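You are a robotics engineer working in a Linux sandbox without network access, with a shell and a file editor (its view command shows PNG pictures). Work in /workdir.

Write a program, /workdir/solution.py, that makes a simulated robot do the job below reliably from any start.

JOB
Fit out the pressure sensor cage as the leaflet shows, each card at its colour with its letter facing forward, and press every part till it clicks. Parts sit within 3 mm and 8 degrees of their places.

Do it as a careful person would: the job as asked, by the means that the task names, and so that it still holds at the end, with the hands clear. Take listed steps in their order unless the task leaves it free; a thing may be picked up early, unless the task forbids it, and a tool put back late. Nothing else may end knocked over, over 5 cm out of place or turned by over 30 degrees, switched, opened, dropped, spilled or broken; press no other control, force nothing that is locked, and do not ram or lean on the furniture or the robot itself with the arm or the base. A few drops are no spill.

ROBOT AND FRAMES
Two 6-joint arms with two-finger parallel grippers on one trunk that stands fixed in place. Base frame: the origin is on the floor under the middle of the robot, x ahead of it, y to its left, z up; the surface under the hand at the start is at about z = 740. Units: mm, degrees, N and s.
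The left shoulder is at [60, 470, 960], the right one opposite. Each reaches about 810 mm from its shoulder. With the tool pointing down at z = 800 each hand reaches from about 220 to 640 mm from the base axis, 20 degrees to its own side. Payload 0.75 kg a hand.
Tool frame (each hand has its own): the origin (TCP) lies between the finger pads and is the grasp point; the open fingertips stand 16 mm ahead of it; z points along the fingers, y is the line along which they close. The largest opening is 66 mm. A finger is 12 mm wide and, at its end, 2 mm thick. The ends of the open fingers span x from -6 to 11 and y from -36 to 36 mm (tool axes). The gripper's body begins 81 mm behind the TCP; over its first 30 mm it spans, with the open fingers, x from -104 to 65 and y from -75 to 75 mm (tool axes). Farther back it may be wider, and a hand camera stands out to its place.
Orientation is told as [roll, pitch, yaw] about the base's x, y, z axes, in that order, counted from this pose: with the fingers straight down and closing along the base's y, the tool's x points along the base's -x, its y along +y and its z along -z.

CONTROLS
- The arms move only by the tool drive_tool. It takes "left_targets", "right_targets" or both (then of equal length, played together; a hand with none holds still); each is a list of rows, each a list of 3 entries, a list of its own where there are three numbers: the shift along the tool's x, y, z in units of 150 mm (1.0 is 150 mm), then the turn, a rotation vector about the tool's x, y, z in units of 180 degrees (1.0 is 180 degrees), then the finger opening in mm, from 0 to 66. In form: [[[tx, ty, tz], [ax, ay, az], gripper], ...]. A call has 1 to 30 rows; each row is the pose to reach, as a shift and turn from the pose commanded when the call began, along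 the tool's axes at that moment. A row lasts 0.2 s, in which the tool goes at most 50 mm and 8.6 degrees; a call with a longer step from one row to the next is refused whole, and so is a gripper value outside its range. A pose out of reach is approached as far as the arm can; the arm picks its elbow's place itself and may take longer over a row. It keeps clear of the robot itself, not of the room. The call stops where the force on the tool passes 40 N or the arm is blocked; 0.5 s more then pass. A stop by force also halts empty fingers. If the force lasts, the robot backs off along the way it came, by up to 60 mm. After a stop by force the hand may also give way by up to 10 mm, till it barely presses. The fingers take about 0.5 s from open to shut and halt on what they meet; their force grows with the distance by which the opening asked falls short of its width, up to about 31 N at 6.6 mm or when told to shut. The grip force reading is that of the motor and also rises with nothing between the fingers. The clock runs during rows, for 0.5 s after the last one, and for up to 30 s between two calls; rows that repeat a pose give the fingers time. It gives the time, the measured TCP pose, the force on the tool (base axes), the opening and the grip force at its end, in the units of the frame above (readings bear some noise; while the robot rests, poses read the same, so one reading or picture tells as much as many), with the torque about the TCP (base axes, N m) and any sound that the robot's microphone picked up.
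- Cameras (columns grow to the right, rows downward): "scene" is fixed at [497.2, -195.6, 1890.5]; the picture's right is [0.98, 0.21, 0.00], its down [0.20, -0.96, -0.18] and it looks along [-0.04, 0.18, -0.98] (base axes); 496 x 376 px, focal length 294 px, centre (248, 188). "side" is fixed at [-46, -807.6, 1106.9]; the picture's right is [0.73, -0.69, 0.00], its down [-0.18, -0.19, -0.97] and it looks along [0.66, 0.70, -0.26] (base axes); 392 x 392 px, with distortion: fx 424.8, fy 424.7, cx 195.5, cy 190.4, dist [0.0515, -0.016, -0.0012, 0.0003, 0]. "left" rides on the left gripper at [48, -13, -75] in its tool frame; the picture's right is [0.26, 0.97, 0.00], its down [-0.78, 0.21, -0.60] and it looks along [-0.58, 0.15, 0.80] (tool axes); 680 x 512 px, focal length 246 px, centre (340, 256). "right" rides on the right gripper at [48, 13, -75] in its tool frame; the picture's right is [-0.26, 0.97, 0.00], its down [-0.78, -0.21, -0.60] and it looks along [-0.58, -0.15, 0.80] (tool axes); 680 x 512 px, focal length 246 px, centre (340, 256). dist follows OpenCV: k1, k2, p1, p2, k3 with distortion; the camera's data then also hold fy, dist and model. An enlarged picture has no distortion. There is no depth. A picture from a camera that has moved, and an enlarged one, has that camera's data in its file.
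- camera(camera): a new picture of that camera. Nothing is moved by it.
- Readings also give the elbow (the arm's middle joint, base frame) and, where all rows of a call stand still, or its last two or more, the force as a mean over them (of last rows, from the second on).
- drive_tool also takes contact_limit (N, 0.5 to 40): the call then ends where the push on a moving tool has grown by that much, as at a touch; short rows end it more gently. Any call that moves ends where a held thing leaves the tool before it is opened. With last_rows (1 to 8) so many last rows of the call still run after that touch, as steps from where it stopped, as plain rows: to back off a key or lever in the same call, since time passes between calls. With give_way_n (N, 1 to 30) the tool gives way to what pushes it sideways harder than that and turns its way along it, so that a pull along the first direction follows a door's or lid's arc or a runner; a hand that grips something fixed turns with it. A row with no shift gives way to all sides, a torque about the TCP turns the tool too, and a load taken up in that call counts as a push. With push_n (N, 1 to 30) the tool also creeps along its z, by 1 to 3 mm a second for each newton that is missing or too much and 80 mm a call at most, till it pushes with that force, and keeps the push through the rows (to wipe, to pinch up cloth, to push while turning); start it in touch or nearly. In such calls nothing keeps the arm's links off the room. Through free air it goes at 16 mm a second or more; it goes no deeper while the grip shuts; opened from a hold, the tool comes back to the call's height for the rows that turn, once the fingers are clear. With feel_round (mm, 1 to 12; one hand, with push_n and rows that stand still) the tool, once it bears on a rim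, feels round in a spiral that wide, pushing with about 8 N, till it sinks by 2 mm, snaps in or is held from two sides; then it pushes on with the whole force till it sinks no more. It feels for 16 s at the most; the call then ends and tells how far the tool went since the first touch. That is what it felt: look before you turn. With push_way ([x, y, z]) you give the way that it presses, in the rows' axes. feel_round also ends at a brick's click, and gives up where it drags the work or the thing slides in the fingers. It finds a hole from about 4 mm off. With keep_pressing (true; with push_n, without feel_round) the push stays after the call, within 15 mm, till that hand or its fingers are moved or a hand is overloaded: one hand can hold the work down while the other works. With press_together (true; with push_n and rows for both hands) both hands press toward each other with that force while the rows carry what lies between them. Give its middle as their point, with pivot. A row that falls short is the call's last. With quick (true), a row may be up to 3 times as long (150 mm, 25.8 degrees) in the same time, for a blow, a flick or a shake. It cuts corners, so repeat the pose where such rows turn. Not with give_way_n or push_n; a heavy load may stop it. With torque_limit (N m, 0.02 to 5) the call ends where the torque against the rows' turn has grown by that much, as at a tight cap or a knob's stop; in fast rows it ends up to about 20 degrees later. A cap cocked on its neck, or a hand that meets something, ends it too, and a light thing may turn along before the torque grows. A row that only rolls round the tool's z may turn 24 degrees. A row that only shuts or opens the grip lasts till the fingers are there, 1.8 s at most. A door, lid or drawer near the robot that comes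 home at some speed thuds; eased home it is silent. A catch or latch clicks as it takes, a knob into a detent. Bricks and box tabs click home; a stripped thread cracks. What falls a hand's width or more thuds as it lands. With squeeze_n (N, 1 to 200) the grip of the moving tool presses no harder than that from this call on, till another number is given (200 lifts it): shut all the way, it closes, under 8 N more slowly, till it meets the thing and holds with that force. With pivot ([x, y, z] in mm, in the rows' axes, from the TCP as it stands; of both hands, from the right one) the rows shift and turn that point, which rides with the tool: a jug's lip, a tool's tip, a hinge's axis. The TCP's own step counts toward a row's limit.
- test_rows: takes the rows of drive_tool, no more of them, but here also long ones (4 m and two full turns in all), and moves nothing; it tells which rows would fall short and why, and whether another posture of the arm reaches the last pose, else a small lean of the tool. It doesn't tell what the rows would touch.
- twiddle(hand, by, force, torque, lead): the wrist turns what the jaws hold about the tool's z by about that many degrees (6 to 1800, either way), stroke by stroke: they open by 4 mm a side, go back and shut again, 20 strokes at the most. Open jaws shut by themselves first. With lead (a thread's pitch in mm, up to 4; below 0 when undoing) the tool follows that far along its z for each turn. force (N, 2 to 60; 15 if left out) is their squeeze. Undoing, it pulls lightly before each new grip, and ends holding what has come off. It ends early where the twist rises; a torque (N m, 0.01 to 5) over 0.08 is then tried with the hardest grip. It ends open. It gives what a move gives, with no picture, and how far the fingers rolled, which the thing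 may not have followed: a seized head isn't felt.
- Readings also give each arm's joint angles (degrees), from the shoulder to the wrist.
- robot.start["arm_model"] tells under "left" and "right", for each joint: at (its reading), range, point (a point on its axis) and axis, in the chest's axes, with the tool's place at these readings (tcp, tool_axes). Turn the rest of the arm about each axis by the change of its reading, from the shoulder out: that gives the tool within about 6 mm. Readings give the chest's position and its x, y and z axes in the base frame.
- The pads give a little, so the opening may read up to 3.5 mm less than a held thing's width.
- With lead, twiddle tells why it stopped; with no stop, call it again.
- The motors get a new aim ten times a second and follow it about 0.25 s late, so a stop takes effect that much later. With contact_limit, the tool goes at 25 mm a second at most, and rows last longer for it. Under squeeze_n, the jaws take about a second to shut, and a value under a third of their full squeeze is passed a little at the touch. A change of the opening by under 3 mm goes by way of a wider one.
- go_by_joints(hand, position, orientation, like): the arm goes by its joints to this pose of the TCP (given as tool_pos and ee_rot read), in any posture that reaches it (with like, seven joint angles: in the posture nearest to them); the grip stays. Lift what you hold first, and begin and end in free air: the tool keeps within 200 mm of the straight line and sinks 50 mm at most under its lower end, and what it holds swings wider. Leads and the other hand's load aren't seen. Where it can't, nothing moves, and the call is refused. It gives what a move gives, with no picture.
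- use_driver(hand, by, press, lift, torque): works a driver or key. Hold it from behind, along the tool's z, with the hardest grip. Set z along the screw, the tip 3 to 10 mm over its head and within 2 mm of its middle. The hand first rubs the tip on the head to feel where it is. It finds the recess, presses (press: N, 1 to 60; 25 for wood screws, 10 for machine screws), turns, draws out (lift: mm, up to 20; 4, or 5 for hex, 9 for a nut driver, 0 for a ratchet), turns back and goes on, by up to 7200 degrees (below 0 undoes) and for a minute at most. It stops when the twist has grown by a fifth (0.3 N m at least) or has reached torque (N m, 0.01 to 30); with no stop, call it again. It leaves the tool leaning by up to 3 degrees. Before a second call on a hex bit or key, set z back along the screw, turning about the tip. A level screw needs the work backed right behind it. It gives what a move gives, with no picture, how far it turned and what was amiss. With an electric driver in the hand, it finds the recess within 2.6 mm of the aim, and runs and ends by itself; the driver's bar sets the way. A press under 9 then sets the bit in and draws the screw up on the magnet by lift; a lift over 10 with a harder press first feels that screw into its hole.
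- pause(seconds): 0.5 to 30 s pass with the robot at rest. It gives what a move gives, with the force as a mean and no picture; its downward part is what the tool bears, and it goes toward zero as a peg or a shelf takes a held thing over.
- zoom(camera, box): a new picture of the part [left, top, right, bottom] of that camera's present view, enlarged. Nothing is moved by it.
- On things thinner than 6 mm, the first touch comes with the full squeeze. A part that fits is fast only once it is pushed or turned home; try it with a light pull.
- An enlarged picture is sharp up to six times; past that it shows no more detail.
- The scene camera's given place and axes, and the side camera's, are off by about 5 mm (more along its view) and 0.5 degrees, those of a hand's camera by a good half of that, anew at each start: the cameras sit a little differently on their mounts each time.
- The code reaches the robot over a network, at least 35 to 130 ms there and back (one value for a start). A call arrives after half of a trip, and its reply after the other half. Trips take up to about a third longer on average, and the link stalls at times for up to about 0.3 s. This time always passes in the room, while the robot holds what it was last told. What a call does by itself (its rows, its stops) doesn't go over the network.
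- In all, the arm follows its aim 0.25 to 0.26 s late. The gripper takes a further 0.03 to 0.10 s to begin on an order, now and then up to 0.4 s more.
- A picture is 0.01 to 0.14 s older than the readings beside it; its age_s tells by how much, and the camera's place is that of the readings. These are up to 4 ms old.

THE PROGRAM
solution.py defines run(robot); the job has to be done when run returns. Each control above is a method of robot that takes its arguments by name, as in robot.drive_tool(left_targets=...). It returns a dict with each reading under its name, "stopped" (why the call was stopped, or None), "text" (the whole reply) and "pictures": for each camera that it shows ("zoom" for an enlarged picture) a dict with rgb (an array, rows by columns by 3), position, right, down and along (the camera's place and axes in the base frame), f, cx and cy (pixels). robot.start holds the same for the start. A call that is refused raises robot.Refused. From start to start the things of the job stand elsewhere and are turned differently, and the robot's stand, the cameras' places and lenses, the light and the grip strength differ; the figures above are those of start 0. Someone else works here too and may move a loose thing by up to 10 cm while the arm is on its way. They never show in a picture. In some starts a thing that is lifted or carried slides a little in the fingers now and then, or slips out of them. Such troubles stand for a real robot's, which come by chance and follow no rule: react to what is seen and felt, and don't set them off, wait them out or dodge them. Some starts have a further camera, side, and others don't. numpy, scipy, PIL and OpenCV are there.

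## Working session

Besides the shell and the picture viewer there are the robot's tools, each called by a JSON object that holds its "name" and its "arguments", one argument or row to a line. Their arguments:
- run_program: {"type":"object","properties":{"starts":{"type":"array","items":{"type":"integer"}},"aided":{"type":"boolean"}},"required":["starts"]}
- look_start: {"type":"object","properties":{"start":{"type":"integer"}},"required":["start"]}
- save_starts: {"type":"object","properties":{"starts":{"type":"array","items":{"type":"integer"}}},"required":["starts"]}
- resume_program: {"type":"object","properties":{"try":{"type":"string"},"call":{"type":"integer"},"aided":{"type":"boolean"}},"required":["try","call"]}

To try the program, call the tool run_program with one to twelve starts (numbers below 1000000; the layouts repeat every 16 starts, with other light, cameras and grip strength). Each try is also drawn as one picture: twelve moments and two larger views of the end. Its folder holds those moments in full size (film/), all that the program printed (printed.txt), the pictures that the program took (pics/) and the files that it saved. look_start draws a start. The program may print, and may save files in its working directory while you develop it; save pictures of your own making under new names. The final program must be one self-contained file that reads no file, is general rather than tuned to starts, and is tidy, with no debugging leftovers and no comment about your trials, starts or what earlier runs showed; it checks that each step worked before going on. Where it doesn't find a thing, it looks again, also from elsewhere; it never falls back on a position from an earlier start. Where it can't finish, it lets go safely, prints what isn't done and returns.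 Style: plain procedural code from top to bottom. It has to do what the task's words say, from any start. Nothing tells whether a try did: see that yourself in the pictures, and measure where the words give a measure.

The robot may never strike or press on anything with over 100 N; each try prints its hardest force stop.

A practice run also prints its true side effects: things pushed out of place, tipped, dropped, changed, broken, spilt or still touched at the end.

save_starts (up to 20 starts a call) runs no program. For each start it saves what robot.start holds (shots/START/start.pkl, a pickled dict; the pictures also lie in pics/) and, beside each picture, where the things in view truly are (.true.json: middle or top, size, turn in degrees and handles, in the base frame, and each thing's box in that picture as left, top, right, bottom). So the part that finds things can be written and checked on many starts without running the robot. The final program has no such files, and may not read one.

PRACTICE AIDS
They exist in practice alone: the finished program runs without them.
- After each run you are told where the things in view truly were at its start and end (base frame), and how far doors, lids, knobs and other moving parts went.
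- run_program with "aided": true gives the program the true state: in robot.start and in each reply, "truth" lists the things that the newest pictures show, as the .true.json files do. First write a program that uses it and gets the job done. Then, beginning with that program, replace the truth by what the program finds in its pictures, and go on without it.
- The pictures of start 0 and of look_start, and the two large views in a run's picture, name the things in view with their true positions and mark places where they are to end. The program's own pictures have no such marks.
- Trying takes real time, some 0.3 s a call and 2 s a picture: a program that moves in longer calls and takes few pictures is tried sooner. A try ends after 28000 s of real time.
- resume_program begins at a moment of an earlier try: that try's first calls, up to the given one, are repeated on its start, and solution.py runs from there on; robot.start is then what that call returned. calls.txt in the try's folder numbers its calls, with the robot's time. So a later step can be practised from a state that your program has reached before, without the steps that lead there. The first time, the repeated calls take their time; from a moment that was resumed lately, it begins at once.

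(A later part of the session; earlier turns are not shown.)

```bash
cd /workdir && cat src/50_arm.py src/55_room.py
```

```text
# ---------------------------------------------------------------- the arms
# Joint angles here are: heading, shoulder, elbow, forearm roll, wrist pitch, wrist roll.

bot = SimpleNamespace()  # the robot, its last reading, its arms and the things on the table
TABLE = 740.0
FLANGE = np.array([-Z, Y, X]).T
MOUNT = {"left": pose((48, -13, -75), turn((-31.1826, -23.9766, 72.4309))),
         "right": pose((48, 13, -75), turn((-25.6908, -33.3787, 100.7848)))}
LENS = {"f": 246.3, "size": np.array([680, 512])}


class Trouble(Exception):
    """A step went wrong in a way that a new look and a new try may mend."""


def ask(control, **arguments):
    """Calls one of the robot's controls and counts the latches that were heard to take or to let go."""
    try:
        reply = getattr(bot.robot, control)(**arguments)
    except bot.robot.Refused as refusal:
        raise Trouble(f"{control} was refused: {refusal}") from None
    heard = " ".join(re.findall("heard:.*", reply["text"]))
    bot.clicks += len(re.findall("snap|click", heard))
    bot.pops += heard.count("pop")
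    return reply


def about(axis, angle):
    c, s = np.cos(np.radians(angle)), np.sin(np.radians(angle))
    i, j = (axis + 1) % 3, (axis + 2) % 3
    R = np.eye(3)
    R[i, i], R[i, j], R[j, i], R[j, j] = c, -s, s, c
    return R


def chain(arm, q):
    """The tool's pose at these joint angles, and a point and the direction of each joint's axis."""
    R, p, points, axes = np.eye(3), arm.shoulder, [], []
    for axis, angle, length in zip((2, 1, 1, 0, 1, 0), q, arm.links):
        points.append(p)
        axes.append(R[:, axis])
        R = R @ about(axis, angle)
        p = p + length * R[:, 0]
    return pose(p, R @ FLANGE), np.array(points), np.array(axes)


def tool_of(arm, q):
    return chain(arm, q)[0]


def joints_of(arm, T):
    _, upper, fore, _, _, hand = arm.links
    d = T[:3, 3] - hand * T[:3, 2] - arm.shoulder
    elbow = np.arccos(np.clip((d @ d - upper ** 2 - fore ** 2) / (2 * upper * fore), -1, 1))
    lift = -np.arcsin(d[2] / norm(d)) - np.arctan2(fore * np.sin(elbow), upper + fore * np.cos(elbow))
    q = np.degrees([np.arctan2(d[1], d[0]), lift, elbow])
    W = (about(2, q[0]) @ about(1, q[1] + q[2])).T @ T[:3, :3] @ FLANGE.T
    wrist = np.arctan2(W[1, 0], -W[2, 0]), np.arccos(np.clip(W[0, 0], -1, 1)), np.arctan2(W[0, 1], W[0, 2])
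    return np.r_[q, np.degrees(wrist)]


def jacobian(arm, q, point):
    """Shift of the point (mm) and turn of the tool (degrees) for a degree of each joint."""
    _, points, axes = chain(arm, q)
    return np.c_[np.radians(np.cross(axes, point - points)), axes].T


def new_arm(name, start):
    spec = start["arm_model"][name]
    points = np.array(spec["point"] + [spec["tcp"]])[[1, 3, 5, 7]]
    upper, fore, hand = norm(np.diff(points, axis=0), axis=1)
    stop = spec["range"][1][1] - spec["at"][1] - np.degrees(np.arcsin((points[1] - points[0])[2] / upper))
    chest = pose(start["chest position"], np.transpose(start["chest axes"]))
    arm = SimpleNamespace(name=name, shoulder=apply(chest, points[0]), links=(0, upper, fore, 0, 0, hand), stop=stop,
                          mount=MOUNT[name], error=np.zeros(18), sights=[], sag=SAG.copy(), slack=np.zeros(6),
                          opening=66.0, held=None, hold=None, width=0.0, origin=None, clicks=0)
    arm.aim = read_joints(arm)
    return arm


def sensed(arm, key):
    return np.array(bot.reading[f"{arm.name}_{key}"])


def gap_of(arm):
    return float(sensed(arm, "gripper_width"))


def read_joints(arm):
    R = Rotation.from_euler("xyz", sensed(arm, "ee_rot"), degrees=True).as_matrix() @ DOWN
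    return joints_of(arm, pose(sensed(arm, "tool_pos"), R))


def true_tool(arm, q, error=None):
    """Where the tool really is at these readings; the error holds joint, shoulder and tool offsets."""
    joints, base, tool = np.reshape(arm.error if error is None else error, (3, 6))
    return pose(arm.shoulder) @ from_six(base) @ pose(-arm.shoulder) @ tool_of(arm, q + joints) @ from_six(tool)


def joints_for(arm, T):
    joints, base, tool = arm.error.reshape(3, 6)
    back = pose(arm.shoulder) @ inv(from_six(base)) @ pose(-arm.shoulder)
    return joints_of(arm, back @ T @ inv(from_six(tool))) - joints


def tool_pose(arm):
    return true_tool(arm, read_joints(arm))


# ---------------------------------------------------------------- moving
# A joint's aim leads the joint by its sag, which is learnt, and by the slack taken up in its dead band.

PLAY = np.array([0.24, 0.6, 0.2, 0.08, 0.12, 0.18])  # half of each dead band
SAG = np.array([0.0, -0.6, -0.2, 0.0, 0.0, 0.0])
STIFFNESS = np.array([1.0, 4.0, 2.6, 1.0, 1.15, 0.2])  # N m for a degree


def drive(arm, aims, free=True, **options):
    """Runs the joints' aims as rows and tells whether all of them ran.

    With free, nothing should hold the hand back, so that the sag can be read from where it ends.
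    """
    path = [arm.aim]
    for aim in aims:
        step = to_six(inv(tool_of(arm, path[-1])) @ tool_of(arm, aim))
        path += list(np.linspace(path[-1], aim, 2 + int(max(norm(step[:3]) / 44, norm(step[3:]) / 7.5)))[1:])
    while len(path) > 1:
        start = inv(tool_of(arm, path[0]))
        steps = np.array([to_six(start @ tool_of(arm, q)) for q in path[1:31]])
        count = int(np.sum(np.cumprod(norm(steps[:, 3:], axis=1) < 160)))
        rows = [[list(d[:3] / 150), list(d[3:] / 180), float(arm.opening)] for d in steps[:count]]
        bot.reading = ask("drive_tool", **{arm.name + "_targets": rows}, **options)
        for change in np.diff(path[:count + 1], axis=0):
            arm.slack = np.clip(arm.slack + change, -PLAY, PLAY)
        path = path[count:]
        arm.aim = path[0]
        cut_short = bot.reading["stopped"] or "out of reach" in bot.reading["text"]
        if cut_short:
            arm.aim, arm.slack = read_joints(arm) + arm.sag, np.zeros(6)
        if arm.held is not None and gap_of(arm) < arm.width - 5:
            raise Trouble(f"the {arm.held.name} slipped")
        if free and bot.reading["stopped"]:
            raise Trouble(f"the {arm.name} hand was stopped on its way")
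        if cut_short:
            return False
    if free:
        arm.sag += 0.8 * (arm.aim - read_joints(arm) - arm.slack - arm.sag)
    return True


def aim_for(arm, q, change):
    return q + arm.sag + np.clip(change / 0.08, -1, 1) * PLAY


def between(arm, q, goal, part):
    """Joint angles on the way from q to the goal, with the tool on a straight line."""
    start, end = tool_of(arm, q)[:3, 3], tool_of(arm, goal)[:3, 3]
    return joints_of(arm, pose(start + part * (end - start), tool_of(arm, q + part * (goal - q))[:3, :3]))


def move(arm, *poses, speed=190, rest=1, **options):
    """Takes the tool through the poses in straight lines (speed in mm a second)."""
    aims, q = [], read_joints(arm)
    for T in poses:
        goal = joints_for(arm, T)
        length = norm(tool_of(arm, goal)[:3, 3] - tool_of(arm, q)[:3, 3])
        count = int(max(length / (0.2 * speed), np.abs(goal - q).max() / 6.5)) + 1
        way = [q] + [between(arm, q, goal, k / count) for k in range(1, count)] + [goal]
        aims += [aim_for(arm, b, b - a) for a, b in zip(way, way[1:])]
        q = goal
    return drive(arm, aims + aims[-1:] * rest, **options)


def nudge(arm, T, point, **options):
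    """One small step toward the pose, most exact at the point (tool frame)."""
    q, now = read_joints(arm), tool_pose(arm)
    miss = np.r_[apply(T, point) - apply(now, point), turn_of(T @ inv(now))]
    weight = np.array([6, 6, 2.5, 2, 2, 3])
    J = jacobian(arm, q + arm.error[:6], apply(now, point)) * weight[:, None]
    change = np.linalg.solve(J.T @ J + np.diag([3, 3, 3, 1, 1, 1]), J.T @ (miss * weight))
    return drive(arm, [aim_for(arm, q + change, change)], **options)


def miss_of(arm, T, point):
    return apply(tool_pose(arm), point) - apply(T, point)


def settle(arm, T, point, across, height=1.5, tries=6):
    """Nudges till the point is within so many mm of where the pose puts it, across and in height."""
    for _ in range(tries):
        miss = miss_of(arm, T, point)
        if norm(miss[:2]) < across and abs(miss[2]) < height and norm(turn_of(T @ inv(tool_pose(arm)))) < 1.0:
            return True
        if not nudge(arm, T, point):
            break
    return False


def set_opening(arm, opening, rows=2, **options):
    arm.opening = opening
    return drive(arm, [arm.aim] * rows, free=False, **options)


def push(arm, point, force):
    """Leans on the point (tool frame) with a force (N, base axes), each joint by its share."""
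    q = read_joints(arm)
    torque = np.degrees(jacobian(arm, q, apply(tool_of(arm, q), point))[:3].T @ force) / 1000
    return drive(arm, [aim_for(arm, q + torque / STIFFNESS, torque)] * 2, free=False)


def arc_of(arm, point):
    """How the point (tool frame) moves for a degree of the shoulder."""
    return jacobian(arm, read_joints(arm) + arm.error[:6], apply(tool_pose(arm), point))[:3, 1]


def dip(arm, point, depth):
    """Lowers the point by the shoulder alone, along a known arc and with a few newtons at most; gives how far it sank."""
    before, change = apply(tool_pose(arm), point)[2], np.eye(6)[1] * depth / -arc_of(arm, point)[2]
    drive(arm, [aim_for(arm, read_joints(arm) + change, change)], free=False)
    return before - apply(tool_pose(arm), point)[2]


# ---------------------------------------------------------------- room for the hand

PLATFORM = platform_model()
SPAN = 596.0  # the farthest that the wrist is sent from the shoulder


@lru_cache(maxsize=None)
def hand_points(opening):
    """Points on the fingers, the gripper's body and its camera, in the tool frame."""
    points = []
    for back in np.r_[0:36:3.0, 36:98:7.0]:
        for x in np.linspace(-2.5 - 0.365 * min(back, 60), 9 + 0.22 * back, 4 + int(back / 12)):
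            for y in (0.04 * back, min(2 + 0.445 * back, 28)):
                points += [(x, side * (opening / 2 + y), 16 - back) for side in (-1, 1)]
    for xs, ys, zs in (((-104, -30), (-45, 45), (-111, -81)), ((-30, 65), (-75, 75), (-111, -81)),
                       ((30, 66), (-32, 32), (-81, -66)), ((-45, 45), (-45, 45), (-215, -160))):
        for x in np.linspace(*xs, 7):
            points += [(x, y, z) for y in np.linspace(*ys, 9) for z in zs]
    return np.array(points)


def gap_to_things(points, ignored=()):
    """The least distance of the points from the things and from the robot's stand, up to 40 mm.

    The fitted lock bar, which a touch can lever off, counts as nearer than it is.
    """
    least, low, high = 40.0, points.min(0), points.max(0)
    solids = [(t.model, t.pose, 4 * (t is bot.bar and t.seated)) for t in bot.things
              if t.pose is not None and not any(t is i for i in ignored)]
    for model, T, berth in solids + [(PLATFORM, np.eye(4), 0)]:
        if norm(np.clip(T[:3, 3], low, high) - T[:3, 3]) < model["radius"] + least + berth:
            local, (first, last) = (points - T[:3, 3]) @ T[:3, :3], model["bounds"]
            near = local[np.all((local > first - least - berth) & (local < last + least + berth), 1)]
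            least = min(least, distances(model, near).min() - berth) if len(near) else least
    return least


def room_for(points, ignored=()):
    return min(points[:, 2].min() - TABLE, gap_to_things(points, ignored))


def carried_points(arm):
    """The hand's points and those of what it holds."""
    if arm.held is None:
        return hand_points(round(max(arm.opening, gap_of(arm))))
    return np.vstack([hand_points(round(gap_of(arm))),
                      apply(arm.hold, arm.held.model["corners"][::2])])


def wrist_of(arm, T):
    """Where the pose puts the wrist, from the shoulder."""
    _, base, tool = arm.error.reshape(3, 6)
    wrist = np.radians(np.cross(tool[3:], Z)) * arm.links[5] - tool[:3] - arm.links[5] * Z
    return T[..., :3, 3] + T[..., :3, :3] @ wrist - arm.shoulder - base[:3]


def span_of(arm, T):
    """How far the pose stretches the arm; low down it counts for more, as the shoulder meets its stop."""
    wrist = wrist_of(arm, T)
    span = norm(wrist, axis=-1)
    bend = np.radians(0.8 - arm.stop - arm.error[1]) - np.arcsin(wrist[..., 2] / span)
    return span + np.maximum(SPAN - sum(arm.links[1:3]) * np.cos(np.maximum(bend, 0)), 0)


def within_reach(arm, T):
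    """Pulls the pose in toward the shoulder where the arm is too short for it."""
    return pose(-unit(wrist_of(arm, T)) * max(0, span_of(arm, T) - SPAN)) @ T


def travel(arm, T, **options):
    """Goes to the pose by the lowest arch that keeps the hand and its load clear of everything."""
    points, now = carried_points(arm), tool_pose(arm)
    lowest = [apply(end, points)[:, 2].min() for end in (now, T)]
    for level in TABLE + np.array([0, 25, 45, 65, 90, 115, 140, 170, 210]):
        ends = [pose(Z * max(0, level - low)) @ end for end, low in zip((now, T), lowest)]
        ends = [within_reach(arm, end) if level > low else end for end, low in zip(ends, lowest)]
        q, goal = (joints_for(arm, end) for end in ends)
        count = 2 + int(norm(ends[0][:3, 3] - ends[1][:3, 3]) / 18 + np.abs(goal - q).max() / 8)
        way = (true_tool(arm, between(arm, q, goal, part)) for part in np.linspace(0, 1, count))
        if all(room_for(apply(place, points), [arm.held]) > 16 for place in way):
            break
    return move(arm, *[end for end, low in zip(ends, lowest) if level > low], T, **options)


def make_way_for(working):
    """Parks each arm but this one beside the stand."""
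    for arm in bot.arms:
        home = pose(arm.shoulder * (0, 1.1, 0) + (220, 0, 980), DOWN)
        if arm is not working and norm(tool_pose(arm)[:3, 3] - home[:3, 3]) > 40:
            travel(arm, home, rest=0)
```

```bash
cd /workdir && cat src/60_look.py src/65_find.py
```

```text
# ---------------------------------------------------------------- looking with a hand

ERROR_SPREAD = np.r_[[2.0] * 6, [5] * 3, [0.5] * 3, [3] * 3, [1] * 3]
BEST_VIEW = unit((-0.27, 0, 0.96))  # from a hand's camera, just past the fingertips


def middle_of(thing, T=None):
    return apply(thing.pose if T is None else T, thing.model["bounds"].mean(0))


def corners_of(thing):
    return apply(thing.pose, thing.model["corners"])


def put(thing, T, sure=True):
    """Notes a thing's pose (None where it is unknown); seated parts go with the cage."""
    thing.pose, thing.sure = T, sure and T is not None
    if T is not None:
        thing.last = middle_of(thing)
    for part in bot.parts if thing is bot.cage else ():
        if part.seated:
            part.pose = None if T is None else T @ part.seat


def zoom_on(camera, lens, points, margin):
    """An enlarged view of the points (base frame) and of margin mm round them."""
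    seen = apply(inv(lens["pose"]), points)
    pixels = lens["size"] / 2 + lens["f"] * seen[:, :2] / np.maximum(seen[:, 2:], 20)
    border = margin * lens["f"] / max(np.median(seen[:, 2]), 20)
    low, high = np.clip([pixels.min(0) - border, pixels.max(0) + border], 0, lens["size"])
    half = lens["size"] * np.clip(np.max((high - low) / lens["size"]), 1 / 6, 1) / 2
    centre = np.clip((low + high) / 2, half, lens["size"] - half)
    box = [int(round(edge)) for edge in np.r_[centre - half, centre + half]]
    reply = ask("camera", camera=camera) if half[0] > 0.45 * lens["size"][0] else ask("zoom", camera=camera, box=box)
    return {**make_view(reply["pictures"].get("zoom") or reply["pictures"][camera]), "pose": lens["pose"], "covers": []}


def hand_view(arm, points, margin):
    view = zoom_on(arm.name, {**LENS, "pose": tool_pose(arm) @ arm.mount}, points, margin)
    view["covers"] = [(finger_model(round(gap_of(arm))), inv(arm.mount))]
    return view


def covers_of(view, thing, T):
    """What may hide the thing at T in the view, as models with their poses in the camera's frame."""
    size = norm(np.ptp(thing.model["bounds"], axis=0)) / 2
    near = [t for t in bot.things if t is not thing and t.pose is not None
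            and distances(t.model, apply(inv(t.pose), [middle_of(thing, T)]))[0] < size + 110]
    return view["covers"] + [(t.model, inv(view["pose"]) @ t.pose) for t in near]


def spread_of(R, shifts, turns):
    """The covariance of a pose with these deviations along and about the axes that R takes it to."""
    both = np.kron(np.eye(2), R[:3, :3])
    return both.T @ np.diag(np.r_[shifts, turns] ** 2) @ both


def refine(view, thing, T, reach, height, lean):
    """Fits the thing from the pose T, whose height (mm) and lean (degrees) are known that well."""
    start, spread = inv(view["pose"]) @ T, spread_of(T, (15, 15, height), (lean, lean, 10))
    fit = fit_pose(view, thing.model, start, start, spread, reach, covers_of(view, thing, T))
    fit.pose = view["pose"] @ fit.pose
    return fit


def fit_resting(view, thing, guesses, span, height=2.0, lean=0.7):
    """Fits a thing that rests like one of the guesses, up to span mm from it."""
    grain = np.clip(span / 25, 0.7, 2.5)
    found = search_pose(view, thing.model, guesses, span, covers_of(view, thing, guesses[0]), grain)
    return refine(view, thing, (found + guesses)[0], 2.5 * grain + 1.5, height, lean)


def turned(thing, T, yaws):
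    """The pose turned about the upright through the thing's middle."""
    middle = middle_of(thing, T)
    return [flat_pose(*middle, yaw) @ pose(-middle) @ T for yaw in yaws]


def measure_mount(arm, picture):
    """Finds how the camera sits on the hand from the open fingertips in its picture."""
    view, given = make_view(picture), inv(MOUNT[arm.name])
    spread = np.diag([1.5, 1.5, 2.5, 0.2, 0.2, 0.2]) ** 2
    starts = [given @ pose(d) for d in product((-3, 0, 3), (-3, 0, 3), (-4, 0, 4))]
    fit = max((fit_pose(view, tip_model(), T, given, spread, 2.5) for T in starts), key=lambda fit: fit.share)
    if fit.share > 0.8:
        arm.mount = inv(fit.pose)
    return fit.share > 0.8


def adjoint(T):
    """Takes a small shift and turn from the frame T to the frame that T is given in."""
    R = T[:3, :3]
    return np.block([[R, np.radians(np.cross(T[:3, 3], R.T).T)], [np.zeros((3, 3)), R]])


def add_sight(arm, thing, T, information):
    """Notes where a big flat thing stood in the hand's picture, and corrects the arm's error by all such notes.

    Gives the worst disagreement among them, in standard deviations.
    """
    seen = inv(tool_pose(arm)) @ T
    covariance = adjoint(seen) @ inv(information + 1e-5 * np.eye(6)) @ adjoint(seen).T + np.diag([0.6] * 3 + [0.15] * 3) ** 2
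    arm.sights.append((read_joints(arm), seen, np.linalg.cholesky(inv(covariance)).T, thing.stay))
    stays = list({id(sight[3]): sight[3] for sight in arm.sights}.values())

    def residuals(x):
        places = {id(stay): place for stay, place in zip(stays, x[18:].reshape(-1, 3))}
        misses = [x[:18] / ERROR_SPREAD] + [(places[id(stay)] - stay.place) / stay.doubt for stay in stays]
        for q, seen, whiten, stay in arm.sights:
            x0, y0, yaw = places[id(stay)]
            misses.append(whiten @ to_six(inv(true_tool(arm, q, x[:18])) @ flat_pose(x0, y0, TABLE, yaw) @ inv(seen)))
        return np.concatenate(misses)

    rough = least_squares(residuals, np.concatenate([arm.error] + [stay.place for stay in stays]), method="lm")
    solution = least_squares(residuals, rough.x, loss="soft_l1", f_scale=2, max_nfev=10)
    arm.error = solution.x[:18]
    put(thing, tool_pose(arm) @ seen)
    return np.abs(solution.fun[18:]).max()


def new_stay(thing, doubt):
    """Begins a time in which the thing stands still, at a place known to within the doubt (mm)."""
    thing.stay = SimpleNamespace(place=np.r_[thing.pose[:2, 3], yaw_of(thing.pose)], doubt=doubt * np.array([1, 1, 0.15]))


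def level(T):
    return flat_pose(*T[:2, 3], TABLE, yaw_of(T))


def tilted(heading, tilt, roll):
    """Tool axes: leaning by the tilt toward the heading, with the camera turned by the roll from behind."""
    return about(2, heading) @ about(1, -tilt) @ about(2, roll) @ DOWN


def heading_to(arm, point):
    return np.degrees(np.arctan2(*(point - arm.shoulder)[1::-1]))


def viewpoint(arm, point, distance, tilt, roll):
    """A tool pose whose camera has the point in good view, leaning more where the arm is too short."""
    for lean in range(tilt, 60, 5):
        R = tilted(heading_to(arm, point), lean, roll * np.sign(arm.shoulder[1]))
        T = pose(point - R @ (arm.mount[:3, 3] + distance * BEST_VIEW), R)
        if span_of(arm, T) < SPAN - 8:
            break
    T = within_reach(arm, T)
    cramped = distance < 400 and room_for(apply(T, carried_points(arm))) < 25
    return viewpoint(arm, point, distance + 30, tilt, roll) if cramped else T


def calibrate(arm, board):
    """Learns the arm's error by looking at its board and at the cage in several postures; tells whether the looks agree."""
    arm.sights, arm.error, misfit = [], np.zeros(18), np.inf
    board = bot.cage if board.pose is None else board
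    for thing, distance, tilt, roll in ((board, 370, 5, 0), (board, 330, 25, -60), (board, 330, 15, 75),
                                        (bot.cage, 300, 15, 110), (bot.cage, 270, 10, 45), (bot.cage, 300, 35, -20)):
        travel(arm, viewpoint(arm, thing.pose[:3, 3], distance, tilt, roll))
        margin, span, height, lean = (20, 25, 5, 1.5) if len(arm.sights) > 2 else (45, 50, 15, 4)
        view = hand_view(arm, corners_of(thing), margin)
        guesses = turned(thing, level(thing.pose), (0, -3, 3, -6, 6))
        fit = fit_resting(view, thing, guesses, span, height, lean)
        if fit.share > 0.6:
            misfit = add_sight(arm, thing, fit.pose, fit.information)
    return len(arm.sights) > 4 and misfit < 5


# ---------------------------------------------------------------- finding things on the table

CELL = 2.0
PLAN = np.dstack([*np.mgrid[190:880:CELL, -660:660:CELL], np.full((345, 660), TABLE + 15)])  # a grid over the table


def scene_view():
    """The scene camera's picture at four times its size, sharp where it shows the table."""
    picture = ask("camera", camera="scene")["pictures"]["scene"]
    axes = Rotation.from_matrix(np.transpose([picture[key] for key in ("right", "down", "along")])).as_matrix()
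    camera, (height, width) = pose(picture["position"], axes), picture["rgb"].shape[:2]
    rgb = cv2.resize(picture["rgb"], None, fx=4, fy=4, interpolation=cv2.INTER_CUBIC)
    tiles = project(make_view(picture), apply(inv(camera), PLAN[15:-25, 30:-30])) * 4 // (width, height)
    for i, j in np.unique(np.clip(tiles, 0, 3).reshape(-1, 2), axis=0).astype(int).tolist():
        box = [i * width // 4, j * height // 4, (i + 1) * width // 4, (j + 1) * height // 4]
        tile = ask("zoom", camera="scene", box=box)["pictures"]["zoom"]["rgb"]
        rgb[j * height:(j + 1) * height, i * width:(i + 1) * width] = cv2.resize(tile, (width, height))
    return {**make_view({"rgb": rgb, **{key: 4 * picture[key] for key in ("f", "cx", "cy")}}), "pose": camera, "covers": []}


def cropped(view, point, radius):
    """The piece of the view within so many mm of the point."""
    seen = apply(inv(view["pose"]), point)
    half = radius * view["f"] / max(seen[2], 30)
    size = view["rgb"].shape[1::-1]
    low = np.clip(project(view, seen) - half, 0, np.subtract(size, 16)).astype(int)
    high = np.clip(project(view, seen) + half, low + 16, size).astype(int)
    return {**view, "rgb": view["rgb"][low[1]:high[1], low[0]:high[0]], "c": view["c"] - low}


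def seen_from_above(view):
    """The logarithms of the view's colours on the table's grid, with the table (and what isn't shown) at grey 140."""
    pixels = project(view, apply(inv(view["pose"]), PLAN)).astype(np.float32)
    plan = cv2.remap(view["rgb"], pixels, None, cv2.INTER_LINEAR, borderMode=cv2.BORDER_REPLICATE)
    shown = np.all((pixels > 0) & (pixels < view["rgb"].shape[1::-1]), axis=2)
    bare = shown.copy()
    for thing in [bot.cage] + bot.boards:
        if thing.pose is not None:
            bare &= ~shadow_of(view, corners_of(thing))
    table = np.median(plan[bare], axis=0) if bare.sum() > 100 else 140
    return np.log(25 + np.where(shown[..., None], plan * 140 / table, 140)).astype(np.float32)


def shadow_of(view, points):
    """The cells of the grid that a body with these corners covers in the view."""
    eye = view["pose"][:3, 3]
    cells = (eye + (points - eye) * (PLAN[0, 0, 2] - eye[2]) / np.minimum(points[:, 2:] - eye[2], -20) - PLAN[0, 0]) / CELL
    mask = np.zeros(PLAN.shape[:2], np.uint8)
    return cv2.fillConvexPoly(mask, cv2.convexHull(cells[:, 1::-1].round().astype(np.int32)), 1) > 0


def busyness(plan):
    """Near 1 where the plan has edges."""
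    return np.minimum(cv2.morphologyEx(plan.mean(2), cv2.MORPH_GRADIENT, np.ones((3, 3))) / 0.3, 1)


def leaflet_cells(plan):
    """The leaflet is the busiest stretch of its width at the back of the table."""
    x, y = PLAN[..., 0], PLAN[..., 1]
    middle = y[0, np.convolve(busyness(plan)[x[:, 0] > 790].mean(0), np.ones(int(450 / CELL)), "same").argmax()]
    return (x > 735) & (np.abs(y - middle) < 215 + 0.2 * (x - 735))


def unexplained(view, thing):
    """For each cell of the grid: 0 where it shows what could be taken for the thing, little where that is likely."""
    free = 1.0 - bot.leaflet

    def dim(T, xs, ys, zs, left):
        free[shadow_of(view, apply(T, list(product(xs, ys, zs))))] *= left

    for other in [bot.cage] + bot.parts:
        if other.pose is not None:
            landing = (other is bot.cage or other.seated) and other.colour != thing.colour and not thing.big
            free[shadow_of(view, corners_of(other))] *= 0.7 * landing
    patches = [(colour, -44, y) for colour, y in SLOT_Y.items()] + [("orange", SLOT_X, SOCKET_Y), ("black", SLOT_X, -SOCKET_Y)]
    for colour, x, y in patches if bot.cage.pose is not None else ():
        dim(bot.cage.pose, (x - 16, x + 16), (y - 16, y + 16), (PLATE_TOP, SOCKET_TOP), 0.2 if colour == thing.colour else 1)
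    for board in (b for b in bot.boards if b.pose is not None):
        dim(board.pose, (-118, -103), (-57, 57), [BOARD_TOP], 0.3)
        dim(board.pose, (-78, -52), (-68, -42), (BOARD_TOP, 26), 0.3 if board.side < 0 else 1)
    for arm in bot.arms if not view["covers"] else ():
        free[shadow_of(view, apply(tool_pose(arm), np.vstack([hand_points(66), hand_points(66) - 120 * Z])))] = 0
    for point, colour in bot.vain_looks:
        dim(pose(point), (-16, 16), (-16, 16), [0], 0.3 if colour == thing.colour else 1)
    return free


def likely_spots(plan, free, thing):
    """Where the plan has patches of the thing's colour: (likeness, point) pairs, the best first."""
    wanted = np.log(np.add(SHADE[thing.colour], 25))
    lighter = plan.mean(2) - wanted.mean()
    tint, wanted = plan - plan.mean(2, keepdims=True), wanted - wanted.mean()
    if norm(wanted) > 0.2:
        paler = np.log(norm(tint, axis=2) / norm(wanted) + 0.01)
        like = np.exp(-(angle_between(tint, wanted) / 20) ** 2 - (paler / 0.75) ** 2 - (lighter / 0.7) ** 2)
    else:
        like = np.exp(-(norm(tint - wanted, axis=2) / 0.22) ** 2 - (lighter / 0.5) ** 2)
    if thing is bot.cage:
        like *= 2 * busyness(plan)
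    elif thing.colour == "white":
        narrow, wide = (cv2.morphologyEx(lighter.astype(np.float32), cv2.MORPH_OPEN, np.ones((k, k))) for k in (3, 15))
        like *= np.clip((narrow - wide - 0.03) / 0.15, 0, 1)
    sides = np.sort(np.ptp(thing.model["bounds"], axis=0)) / CELL
    size = 1.3 * sides[1] if thing.big else sides[:2].mean()
    like = cv2.GaussianBlur(like * free, (0, 0), 0.3 * size)
    peaks = np.argwhere((like == cv2.dilate(like, np.ones((int(1.3 * size),) * 2))) & (like > 0.1))
    spots = [(like[i, j], PLAN[i, j]) for i, j in peaks if PLAN[i, j, 1] * thing.side >= 0]
    return sorted(spots, key=lambda pair: -pair[0])[:10]


def floor_at(point):
    """The height of the table or the board at the point."""
    boards = [board for board in bot.boards if board.pose is not None]
    return TABLE + BOARD_TOP * any(np.all(np.abs(apply(inv(b.pose), point)[:2]) < (121, 131)) for b in boards)


def yaw_step(thing):
    return np.clip(400 / thing.model["radius"], 3, 15)


def recognise(view, thing, spot, span):
    """Fits the thing near the spot in each way that it can rest; gives the likeliest fit."""
    big, eye = thing.big, view["pose"][:3, 3]
    view = cropped(view, spot, span + 1.3 * thing.model["radius"] + 10)
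    fits = []
    for rest in thing.rests:
        middle, upright = middle_of(thing, rest), rest[2, 2] > 0.9
        height = (TABLE if big else floor_at(spot)) + middle[2]
        T = pose(eye + (spot - eye) * (height - eye[2]) / (spot[2] - eye[2]) - middle) @ rest
        sweep = 90 if big else 360 / len(thing.turns) if abs(rest[2, 2]) > 0.9 else 360
        for yaws in np.array_split(np.arange(-sweep / 2, sweep / 2, yaw_step(thing)), 1 + (sweep > 180)):
            fit = fit_resting(view, thing, turned(thing, T, yaws), span, 3, 0.4 if big else 2)
            fit.evidence -= 0 if upright else 0.1 * abs(fit.evidence)
            fits.append(fit)
    if thing.pose is not None:
        fits.append(fit_resting(view, thing, [thing.pose], span, 3, 0.4 if big else 2))
        fits[-1].evidence += 4
    return likeliest(fits)


def ground_behind(view, spot, thing):
    """The point that the view shows at the spot if the thing is left out: on the table or on another thing."""
    eye = view["pose"][:3, 3]
    ray = [spot + (eye - spot) * (z - spot[2]) / (eye[2] - spot[2]) for z in TABLE + np.arange(120, -1, -4)]
    return next(point for point in ray if room_for(point[None], [thing]) < 4)


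def recognise_fallen(view, thing, spot, span):
    """Fits the thing near the spot in any attitude, as it may lean on other things; gives the likeliest fit."""
    eye, ground, model = view["pose"][:3, 3], ground_behind(view, spot, thing), thing.model
    if len(thing.turns) > 2:
        leans, step = [turn(angle * Y) for angle in range(0, 181, 15)], 15
    else:
        leans = [turn(Y * np.degrees(np.arccos(1 - (k + 0.5) / 45))) @ turn(Z * 137.5 * k) for k in range(90)]
        step = max(1.5 * yaw_step(thing), 8)
    guesses = []
    for R in leans:
        T = pose(R=R) @ pose(-model["bounds"].mean(0))
        height = min(-apply(T, model["corners"])[:, 2].min() - 4, 40)
        guesses += turned(thing, pose(ground + (eye - ground) * height / (eye - ground)[2]) @ T, np.arange(0, 360, step))
    view, grain = cropped(view, ground, span + 1.3 * model["radius"] + 10), np.clip(model["radius"] / 25, 1.2, 3)
    fits = [refine(view, thing, T, 3.5 * grain, 15, 12) for T in search_pose(view, model, guesses, span, (), grain)[:60]]
    fits = sorted(fits, key=lambda fit: -fit.evidence)[:8]
    return likeliest(refine(view, thing, fit.pose, reach, 10, 8) for fit in fits for reach in (2 * grain, 4 * grain))


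def find_things(view):
    """Gives a pose to each missing thing that the view shows well enough, and hints for where to look closer."""
    plan = seen_from_above(view)
    if bot.leaflet is None:
        bot.leaflet = leaflet_cells(plan)
    missing = [t for t in bot.things if t.pose is None and not t.seated and not any(t is arm.held for arm in bot.arms)]
    missing.sort(key=lambda thing: thing.colour == "white")
    for _, group in groupby(missing, key=lambda thing: id(thing.model)):
        group, found = list(group), []
        thing = group[0]
        span = 70 if thing.big else 0.3 * min(thing.model["radius"], 70) + 4
        spots = likely_spots(plan, unexplained(view, thing), thing)
        grounds = [ground_behind(view, spot, thing) for _, spot in spots]
        for (like, spot), ground in zip(spots, grounds):
            on_cage = bot.cage.pose is not None and distances(bot.cage.model, apply(inv(bot.cage.pose), [spot]))[0] < 3
            if not on_cage and (len(found) < len(group) or like ** 0.3 > found[len(group) - 1][0]):
                fit = recognise(view, thing, spot, span)
                if fit.share * like ** 0.3 > 0.45:
                    found = sorted(found + [(fit.share * like ** 0.3, fit.pose)], key=lambda pair: -pair[0])
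                    found = [a for k, a in enumerate(found)
                             if all(norm(middle_of(thing, a[1]) - middle_of(thing, b[1])) > 17 for b in found[:k])]
        for thing in group:
            ranks = [like / (1 + norm(spot - thing.last) / 250) for like, spot in spots]
            thing.hints = [grounds[k] + 10 * Z for k in np.argsort(ranks)[::-1][:2]]
        for thing, (_, T) in zip(group, found):
            put(thing, level(T) if thing.big else T, sure=False)
            if thing.big:
                new_stay(thing, 25 if view["covers"] else 3)


def survey():
    """Brings all poses up to date from the scene camera."""
    make_way_for(None)
    view = scene_view()
    for thing in bot.things:
        if thing.pose is not None and not thing.seated:
            piece = cropped(view, middle_of(thing), thing.model["radius"] + 25)
            if fit_resting(piece, thing, [thing.pose], 12).share < 0.5:
                put(thing, None)
    find_things(view)


def go_and_view(point, distance, roll):
    """Takes the nearer empty hand to where it sees the point, and gives that arm."""
    arm = min(bot.arms, key=lambda arm: (arm.held is not None, norm(point - arm.shoulder)))
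    make_way_for(arm)
    arm.opening = 66
    travel(arm, viewpoint(arm, point, distance, 5, roll))
    return arm


def inspect(thing, spot):
    """Sees from close by exactly where and how the thing lies; where one look leaves doubt, two have to agree."""
    views, fits = [], []
    for roll in (0, 120):
        arm = go_and_view(spot, 300 if thing.big else 230, roll)
        views.append(hand_view(arm, [spot], norm(np.ptp(thing.model["bounds"], axis=0)) / 2 + 30))
        fits.append(recognise(views[-1], thing, spot, 25))
        if fits[-1].share > (0.65 if thing.big else 0.82):
            return put(thing, fits[-1].pose)
    fits += [] if thing.big else [recognise_fallen(view, thing, spot, 35) for view in views]
    pairs = [[refine(view, thing, fit.pose, 4, 3, 2) for view in views] for fit in fits]
    one, other = max(pairs, key=lambda pair: pair[0].evidence + pair[1].evidence)
    apart = norm(middle_of(thing, one.pose) - middle_of(thing, other.pose))
    if min(one.share, other.share) > 0.5 and one.share + other.share > 1.25 and apart < 6:
        return put(thing, likeliest([one, other]).pose)
    bot.vain_looks += [] if thing.big else [(spot, thing.colour)]
    put(thing, None)


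def search(thing):
    """Looks for a missing thing with the scene camera, then with the hands, outward from where it last was."""
    spots = [np.array([x, y, TABLE]) for x in (290, 470, 650) for y in (-480, -250, 0, 250, 480)]
    spots = sorted(spots, key=lambda spot: norm(spot - thing.last))
    for spot, roll in [(None, 0), (thing.last, 0), (thing.last, 120)] + [(spot, 0) for spot in spots]:
        if spot is None:
            survey()
        else:
            find_things(hand_view(go_and_view(spot, 330, roll), [spot], 400 if thing.big else 140))
        for hint in () if thing.big else thing.hints:
            if thing.pose is None:
                inspect(thing, hint)
        if thing.pose is not None:
            return


def locate(thing):
    """Makes sure of a thing's pose."""
    for _ in range(4):
        if thing.pose is None:
            search(thing)
        if thing.pose is not None and not thing.sure:
            inspect(thing, thing.last)
        if thing.sure:
            return
    raise Trouble(f"the {thing.name} is not to be found")
```

```bash
cd /workdir && cat src/70_plan.py src/80_handle.py
```

```text
# ---------------------------------------------------------------- choosing how to hold and where to set down

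SPARE = 12.0  # how much wider than a thing the fingers come at it
RELEASE = 7.0  # how much wider they open to let go of it
STOP_COST = 30.0  # for setting a part down and taking it anew


def holds_on(model, grips):
    """Every way to hold the model: the tool's poses in its frame, the widths and the costs."""
    holds = []
    for (centre, axis, width, cost), side, angle in product(grips, (1, -1), range(-180, 180, 5)):
        along = turn(axis * angle) @ -Z
        R = np.c_[np.cross(side * axis, along), side * axis, along]
        for depth, extra in ((8, 0), (5, 3), (2.5, 7)):
            T = pose(centre - R @ (3, 0, 16 - depth), R)
            if distances(model, apply(T, hand_points(round(width + 4)))).min() > 1.5:
                holds.append((T, width, cost + extra))
    return [np.array(column) for column in zip(*holds)]


def posture_cost(arm, T):
    q = joints_of(arm, T)
    if abs(q[3]) > 150 or abs(q[5]) > 165 or not 12 < q[4] < 120 or q[2] > 150:
        return np.inf
    tilt = angle_between(T[:3, 2], -Z)
    return (0.1 * tilt + (tilt / 22) ** 2 + 25 * abs(T[2, 1]) + 2 * (q[5] / 110) ** 2 + (q[3] / 70) ** 2
            + (max(0, span_of(arm, T) - 566) / 8) ** 2
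            + 15 * sum(norm(to_six(inv(failed) @ T)) < 14 for failed in bot.failed_grips))


def options_at(arm, holds, place, turns, spare, ignored):
    """For each hold on a thing at this place: the cost and the tool's pose, with the best of the thing's turns."""
    poses, widths, _ = holds
    costs, best = np.full(len(poses), np.inf), np.zeros(poses.shape)
    for spin in turns:
        tools = place @ flat_pose(0, 0, 0, spin) @ poses
        reached = np.maximum(span_of(arm, tools), span_of(arm, pose(30 * Z) @ tools)) < SPAN
        for k in np.flatnonzero(reached & (tools[:, 2, 2] < -0.4) & (np.abs(tools[:, 2, 1]) < 0.55)):
            cost = posture_cost(arm, tools[k])
            if cost < costs[k]:
                room = room_for(apply(tools[k], hand_points(round(widths[k] + spare))), ignored)
                cost += 0.6 * max(0, 7.5 - room) ** 2 if room > 1.5 else np.inf
            if cost < costs[k]:
                costs[k], best[k] = cost, tools[k]
    return costs, best


def flat_view_cost(tools, seat):
    """A seat that the hand's camera sees at a flat angle is hard to hit."""
    eyes = tools[:, :3, 3] + tools[:, :3, :3] @ (48, 0, -75)
    return np.maximum(angle_between(eyes - seat[:3, 3], Z) - 40, 0) ** 2 / 6


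def footprint(thing, T):
    return apply(T, thing.model["corners"]) * (1, 1, 0) + (TABLE + 4) * Z


def free_places(part, now, barred=None):
    """Places on the bare table where the part can wait, upright or lying as it does now: near each arm and between them."""
    grid = np.mgrid[270:520:25, -450:451:25].reshape(2, -1).T
    steady = [rest for rest in part.rests if rest[2, 2] > -0.5]
    rests = [part.rests[0], min(steady, key=lambda rest: angle_between(rest[2, :3], now[2, :3]))]
    places = []
    for rest in rests[:1 if rests[0] is rests[1] else 2]:
        alike = len(part.turns) if abs(rest[2, 2]) > 0.9 else 1
        for wish, yaw in product(((340, 300), (340, -300), (430, 0)), np.arange(0, 360 / alike, 30)):
            for x, y in grid[np.argsort(norm(grid - wish, axis=1))[:90]]:
                T = flat_pose(x, y, TABLE, yaw) @ rest
                if gap_to_things(footprint(part, T), [part]) > 35 and not (barred and barred(part, T)):
                    places.append(T)
                    break
    return places


def plan_step(part, goal, barred=None):
    """The first move on the cheapest way to the goal: the arm, the hold, its width and both tool poses.

    With barred (a test of a place), the move only takes the part to a place that is not barred.
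    """
    def options(place, spare):
        both = [options_at(arm, part.holds, place, part.turns, spare, [part]) for arm in bot.arms]
        return [np.concatenate(column) for column in zip(*both)]

    def ambiguous(place):  # which end of the terminal block has the screws shows only when it stands
        return part.name == "terminal block" and place[2, 2] < 0.8

    part.holds = part.holds or holds_on(part.model, part.grips)
    own, direct = np.tile(part.holds[2], len(bot.arms)), np.inf if barred or ambiguous(part.pose) else 0
    (taking, tools), places, ends = options(part.pose, SPARE), [goal], [options(goal, RELEASE)]
    ends[0][0] += flat_view_cost(ends[0][1], goal)
    totals = (taking + own + ends[0][0] + direct)[None]
    if totals.min() > STOP_COST + 12:
        places += free_places(part, part.pose, barred)
        ends += [options(place, SPARE) for place in places[1:]]
        costs = np.array([end[0] for end in ends])
        steps = np.array([np.min(costs + own + row, axis=1) for row in costs]) + STOP_COST
        steps[[ambiguous(place) for place in places], 0] = np.inf
        onward = np.min(steps + np.r_[0, steps[1:, 0]], axis=1)[1:]
        totals = taking + own + costs + np.r_[direct, np.minimum(onward, 999) if barred else onward][:, None]
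    place, k = np.unravel_index(totals.argmin(), totals.shape)
    if not np.isfinite(totals[place, k]):
        return None
    arm, hold = divmod(k, len(part.holds[0]))
    return SimpleNamespace(arm=bot.arms[arm], hold=part.holds[0][hold], width=part.holds[1][hold], final=place == 0,
                           start=tools[k], end=ends[place][1][k], cost=totals[place, k])


# ---------------------------------------------------------------- taking and setting down

PADS, TIPS = np.array([(3.0, 0, 8), (3.0, 0, 16)])  # the middles of the grip and of the fingertips, in the tool frame


def look_at(arm, thing, span=12, view=None):
    """Corrects the pose of a resting thing from the hand's picture; tells whether it was seen there."""
    view = view or hand_view(arm, corners_of(thing), span + 4)
    if arm.held is not None:
        view = {**view, "covers": view["covers"] + [(arm.held.model, inv(arm.mount) @ arm.hold)]}
    round_part = len(thing.turns) > 2 and abs(thing.pose[2, 2]) > 0.9
    guesses = turned(thing, thing.pose, (0,) if round_part else (0, -4, 4, -8, 8))
    fit = fit_resting(view, thing, guesses, span, lean=1.5)
    if fit.share < 0.75:
        fit = likeliest([fit] + [refine(view, thing, T, 7, *((2, 1.5) if thing.big else (4, 4))) for T in (thing.pose, fit.pose)])
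    put(thing, fit.pose if fit.share > 0.55 else thing.pose, sure=fit.share > 0.55)
    return thing.sure


def look_at_held(arm, view=None):
    """Corrects how the part lies between the fingers; tells whether it was seen there."""
    model = arm.held.model
    view = view or hand_view(arm, apply(tool_pose(arm) @ arm.hold, model["corners"]), 10)
    slides = [(0, 0, 0)] + list(product((-6, 0, 6), (-3, 3, 9), range(-30, 31, 10)))
    best, hold = 0.5, None
    for x, z, angle in slides:
        guess = pose(PADS + (x, 0, z), turn(angle * Y)) @ pose(-PADS) @ arm.hold
        prior, spread = inv(arm.mount) @ guess, spread_of(guess, (3, 0.7, 3), (1.5, 5, 1.5))
        fit = fit_pose(view, model, prior, prior, spread, 4, view["covers"])
        share = fit.share - 0.05 * (z != 0)
        if share > best:
            best, hold = share, arm.mount @ fit.pose
        if z == 0 and share > 0.8:
            break
    arm.hold = arm.hold if hold is None else hold
    return hold is not None


def approach(arm, thing, hold, opening):
    """Looks at the thing from just short of the hold, then brings the open fingers there."""
    make_way_for(arm)
    arm.opening = opening
    for _ in range(3):
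        expected = thing.pose @ hold
        travel(arm, within_reach(arm, expected @ pose(-45 * Z)))
        if not look_at(arm, thing):
            raise Trouble(f"the {thing.name} is not where it was")
        goal = thing.pose @ hold
        if norm((goal - expected)[:3, 3]) < 7:
            break
    if span_of(arm, goal) > SPAN + 5:
        raise Trouble(f"the {thing.name} lies too far for this hold")
    thing.sure = False
    move(arm, goal @ pose(-16 * Z), speed=90)
    settle(arm, goal @ pose(-16 * Z), 16 * Z, 1.5, 3, tries=3)
    move(arm, goal, speed=50)
    if not settle(arm, goal, PADS, 1.2, 1.2, tries=4) and norm(miss_of(arm, goal, PADS)) > 4:
        back_off(arm)
        raise Trouble(f"the fingers did not get round the {thing.name}")


def back_off(arm, start=None):
    move(arm, within_reach(arm, (tool_pose(arm) if start is None else start) @ pose(-45 * Z)), speed=100)


def let_go(arm, spare):
    """Opens the fingers by at least so much, and more where there is room, and draws them back."""
    T, part, arm.held = tool_pose(arm), arm.held, None
    roomy = [more for more in (14, 10) if room_for(apply(T, hand_points(round(arm.width + more))), [part]) > 4]
    set_opening(arm, min(66, arm.width + max(roomy + [spare])))
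    back_off(arm, T)


def grip(arm, thing, hold, width):
    """Shuts the fingers on the thing; a hold that fails is remembered, so that another one is tried next."""
    bot.failed_grips.append(thing.pose @ hold)
    approach(arm, thing, hold, width + SPARE)
    arm.width = width
    set_opening(arm, 0, rows=4)
    if not -4 < gap_of(arm) - width < 2:
        let_go(arm, SPARE + max(0, gap_of(arm) - width))
        raise Trouble(f"the fingers missed the {thing.name}")
    bot.failed_grips.pop()


def take(part, step):
    """Grips and lifts the part as the step says; gives the pose in which the step leaves the part."""
    arm = step.arm
    grip(arm, part, inv(part.pose) @ step.start, step.width)
    arm.held, arm.hold, arm.origin, arm.clicks = part, inv(step.hold), (part.pose, tool_pose(arm)), bot.clicks
    put(part, None)
    move(arm, within_reach(arm, pose(24 * Z) @ tool_pose(arm)), speed=80)
    return step.end @ arm.hold


def option_for(arm, place, spare):
    """The cost and the tool's pose for bringing the held part to the place."""
    costs, tools = options_at(arm, (inv(arm.hold)[None], [arm.width], None), place, arm.held.turns, spare, [arm.held])
    return costs[0], tools[0]


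def suited(arm, place, planned, spare):
    """The place, turned anew if the tool can't come to it as planned any more."""
    change = to_six(inv(planned) @ place @ inv(arm.hold))
    if norm(change[:3]) < 12 and norm(change[3:]) < 7:
        return place
    cost, tool = option_for(arm, place, spare)
    if not np.isfinite(cost):
        raise Trouble(f"the {arm.held.name} has to be taken anew")
    return tool @ arm.hold


def set_down(arm, place, goal):
    """Lowers the held part onto the table, with the tool near the goal, and lets go of it."""
    part = arm.held
    middle = apply(inv(goal), middle_of(part, place))
    travel(arm, pose(5 * Z) @ goal, speed=120)
    settle(arm, pose(5 * Z) @ goal, middle, 3, 3, tries=2)
    for _ in range(6):
        if dip(arm, middle, 5) < 1 and miss_of(arm, goal, middle)[2] < 3:
            break
    put(part, pose(miss_of(arm, goal, middle) * (1, 1, 0)) @ place, sure=False)
    let_go(arm, SPARE + 4)
    look_at(arm, part)
    part.sure = False


def stage(arm, place):
    """Carries the held part to a place where it can wait or be taken anew."""
    planned = place @ inv(arm.hold)
    travel(arm, within_reach(arm, pose(25 * Z) @ planned))
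    look_at_held(arm)
    place = suited(arm, place, planned, SPARE)
    set_down(arm, place, place @ inv(arm.hold))


def fitted():
    return [part for part in bot.parts if part.seated]


def clicked(arm):
    """Whether a click was heard since the hand took its part."""
    return bot.clicks > arm.clicks


def loose():
    """Whether a latch of the fitted parts was heard to let go and not to take again."""
    return bot.clicks - bot.pops < len(fitted())


def leave_in_seat(arm):
    part = arm.held
    put(part, None if bot.cage.pose is None else bot.cage.pose @ part.seat)
    part.seated = True
    push(arm, arm.hold[:3, 3], -1.5 * Z)
    let_go(arm, RELEASE)


def free_hand(arm):
    """Ends whatever hold the hand has: a part that has not clicked goes onto a free place, or back where it was."""
    part = arm.held
    if part is not None and clicked(arm):
        arm.width = gap_of(arm)
        leave_in_seat(arm)
    elif part is not None and gap_of(arm) > 2.5:
        arm.width = gap_of(arm)
        look_at_held(arm)
        options = [option_for(arm, place, SPARE) for place in free_places(part, tool_pose(arm) @ arm.hold)]
        cost, goal = min(options + [(1e9, None)], key=lambda option: option[0])
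        set_down(arm, *(arm.origin if goal is None else (goal @ arm.hold, goal)))
    elif part is not None:
        part.last = tool_pose(arm)[:3, 3] * (1, 1, 0) + TABLE * Z
        arm.held = None
        set_opening(arm, SPARE)
    elif arm.opening == 0:
        let_go(arm, RELEASE)
```

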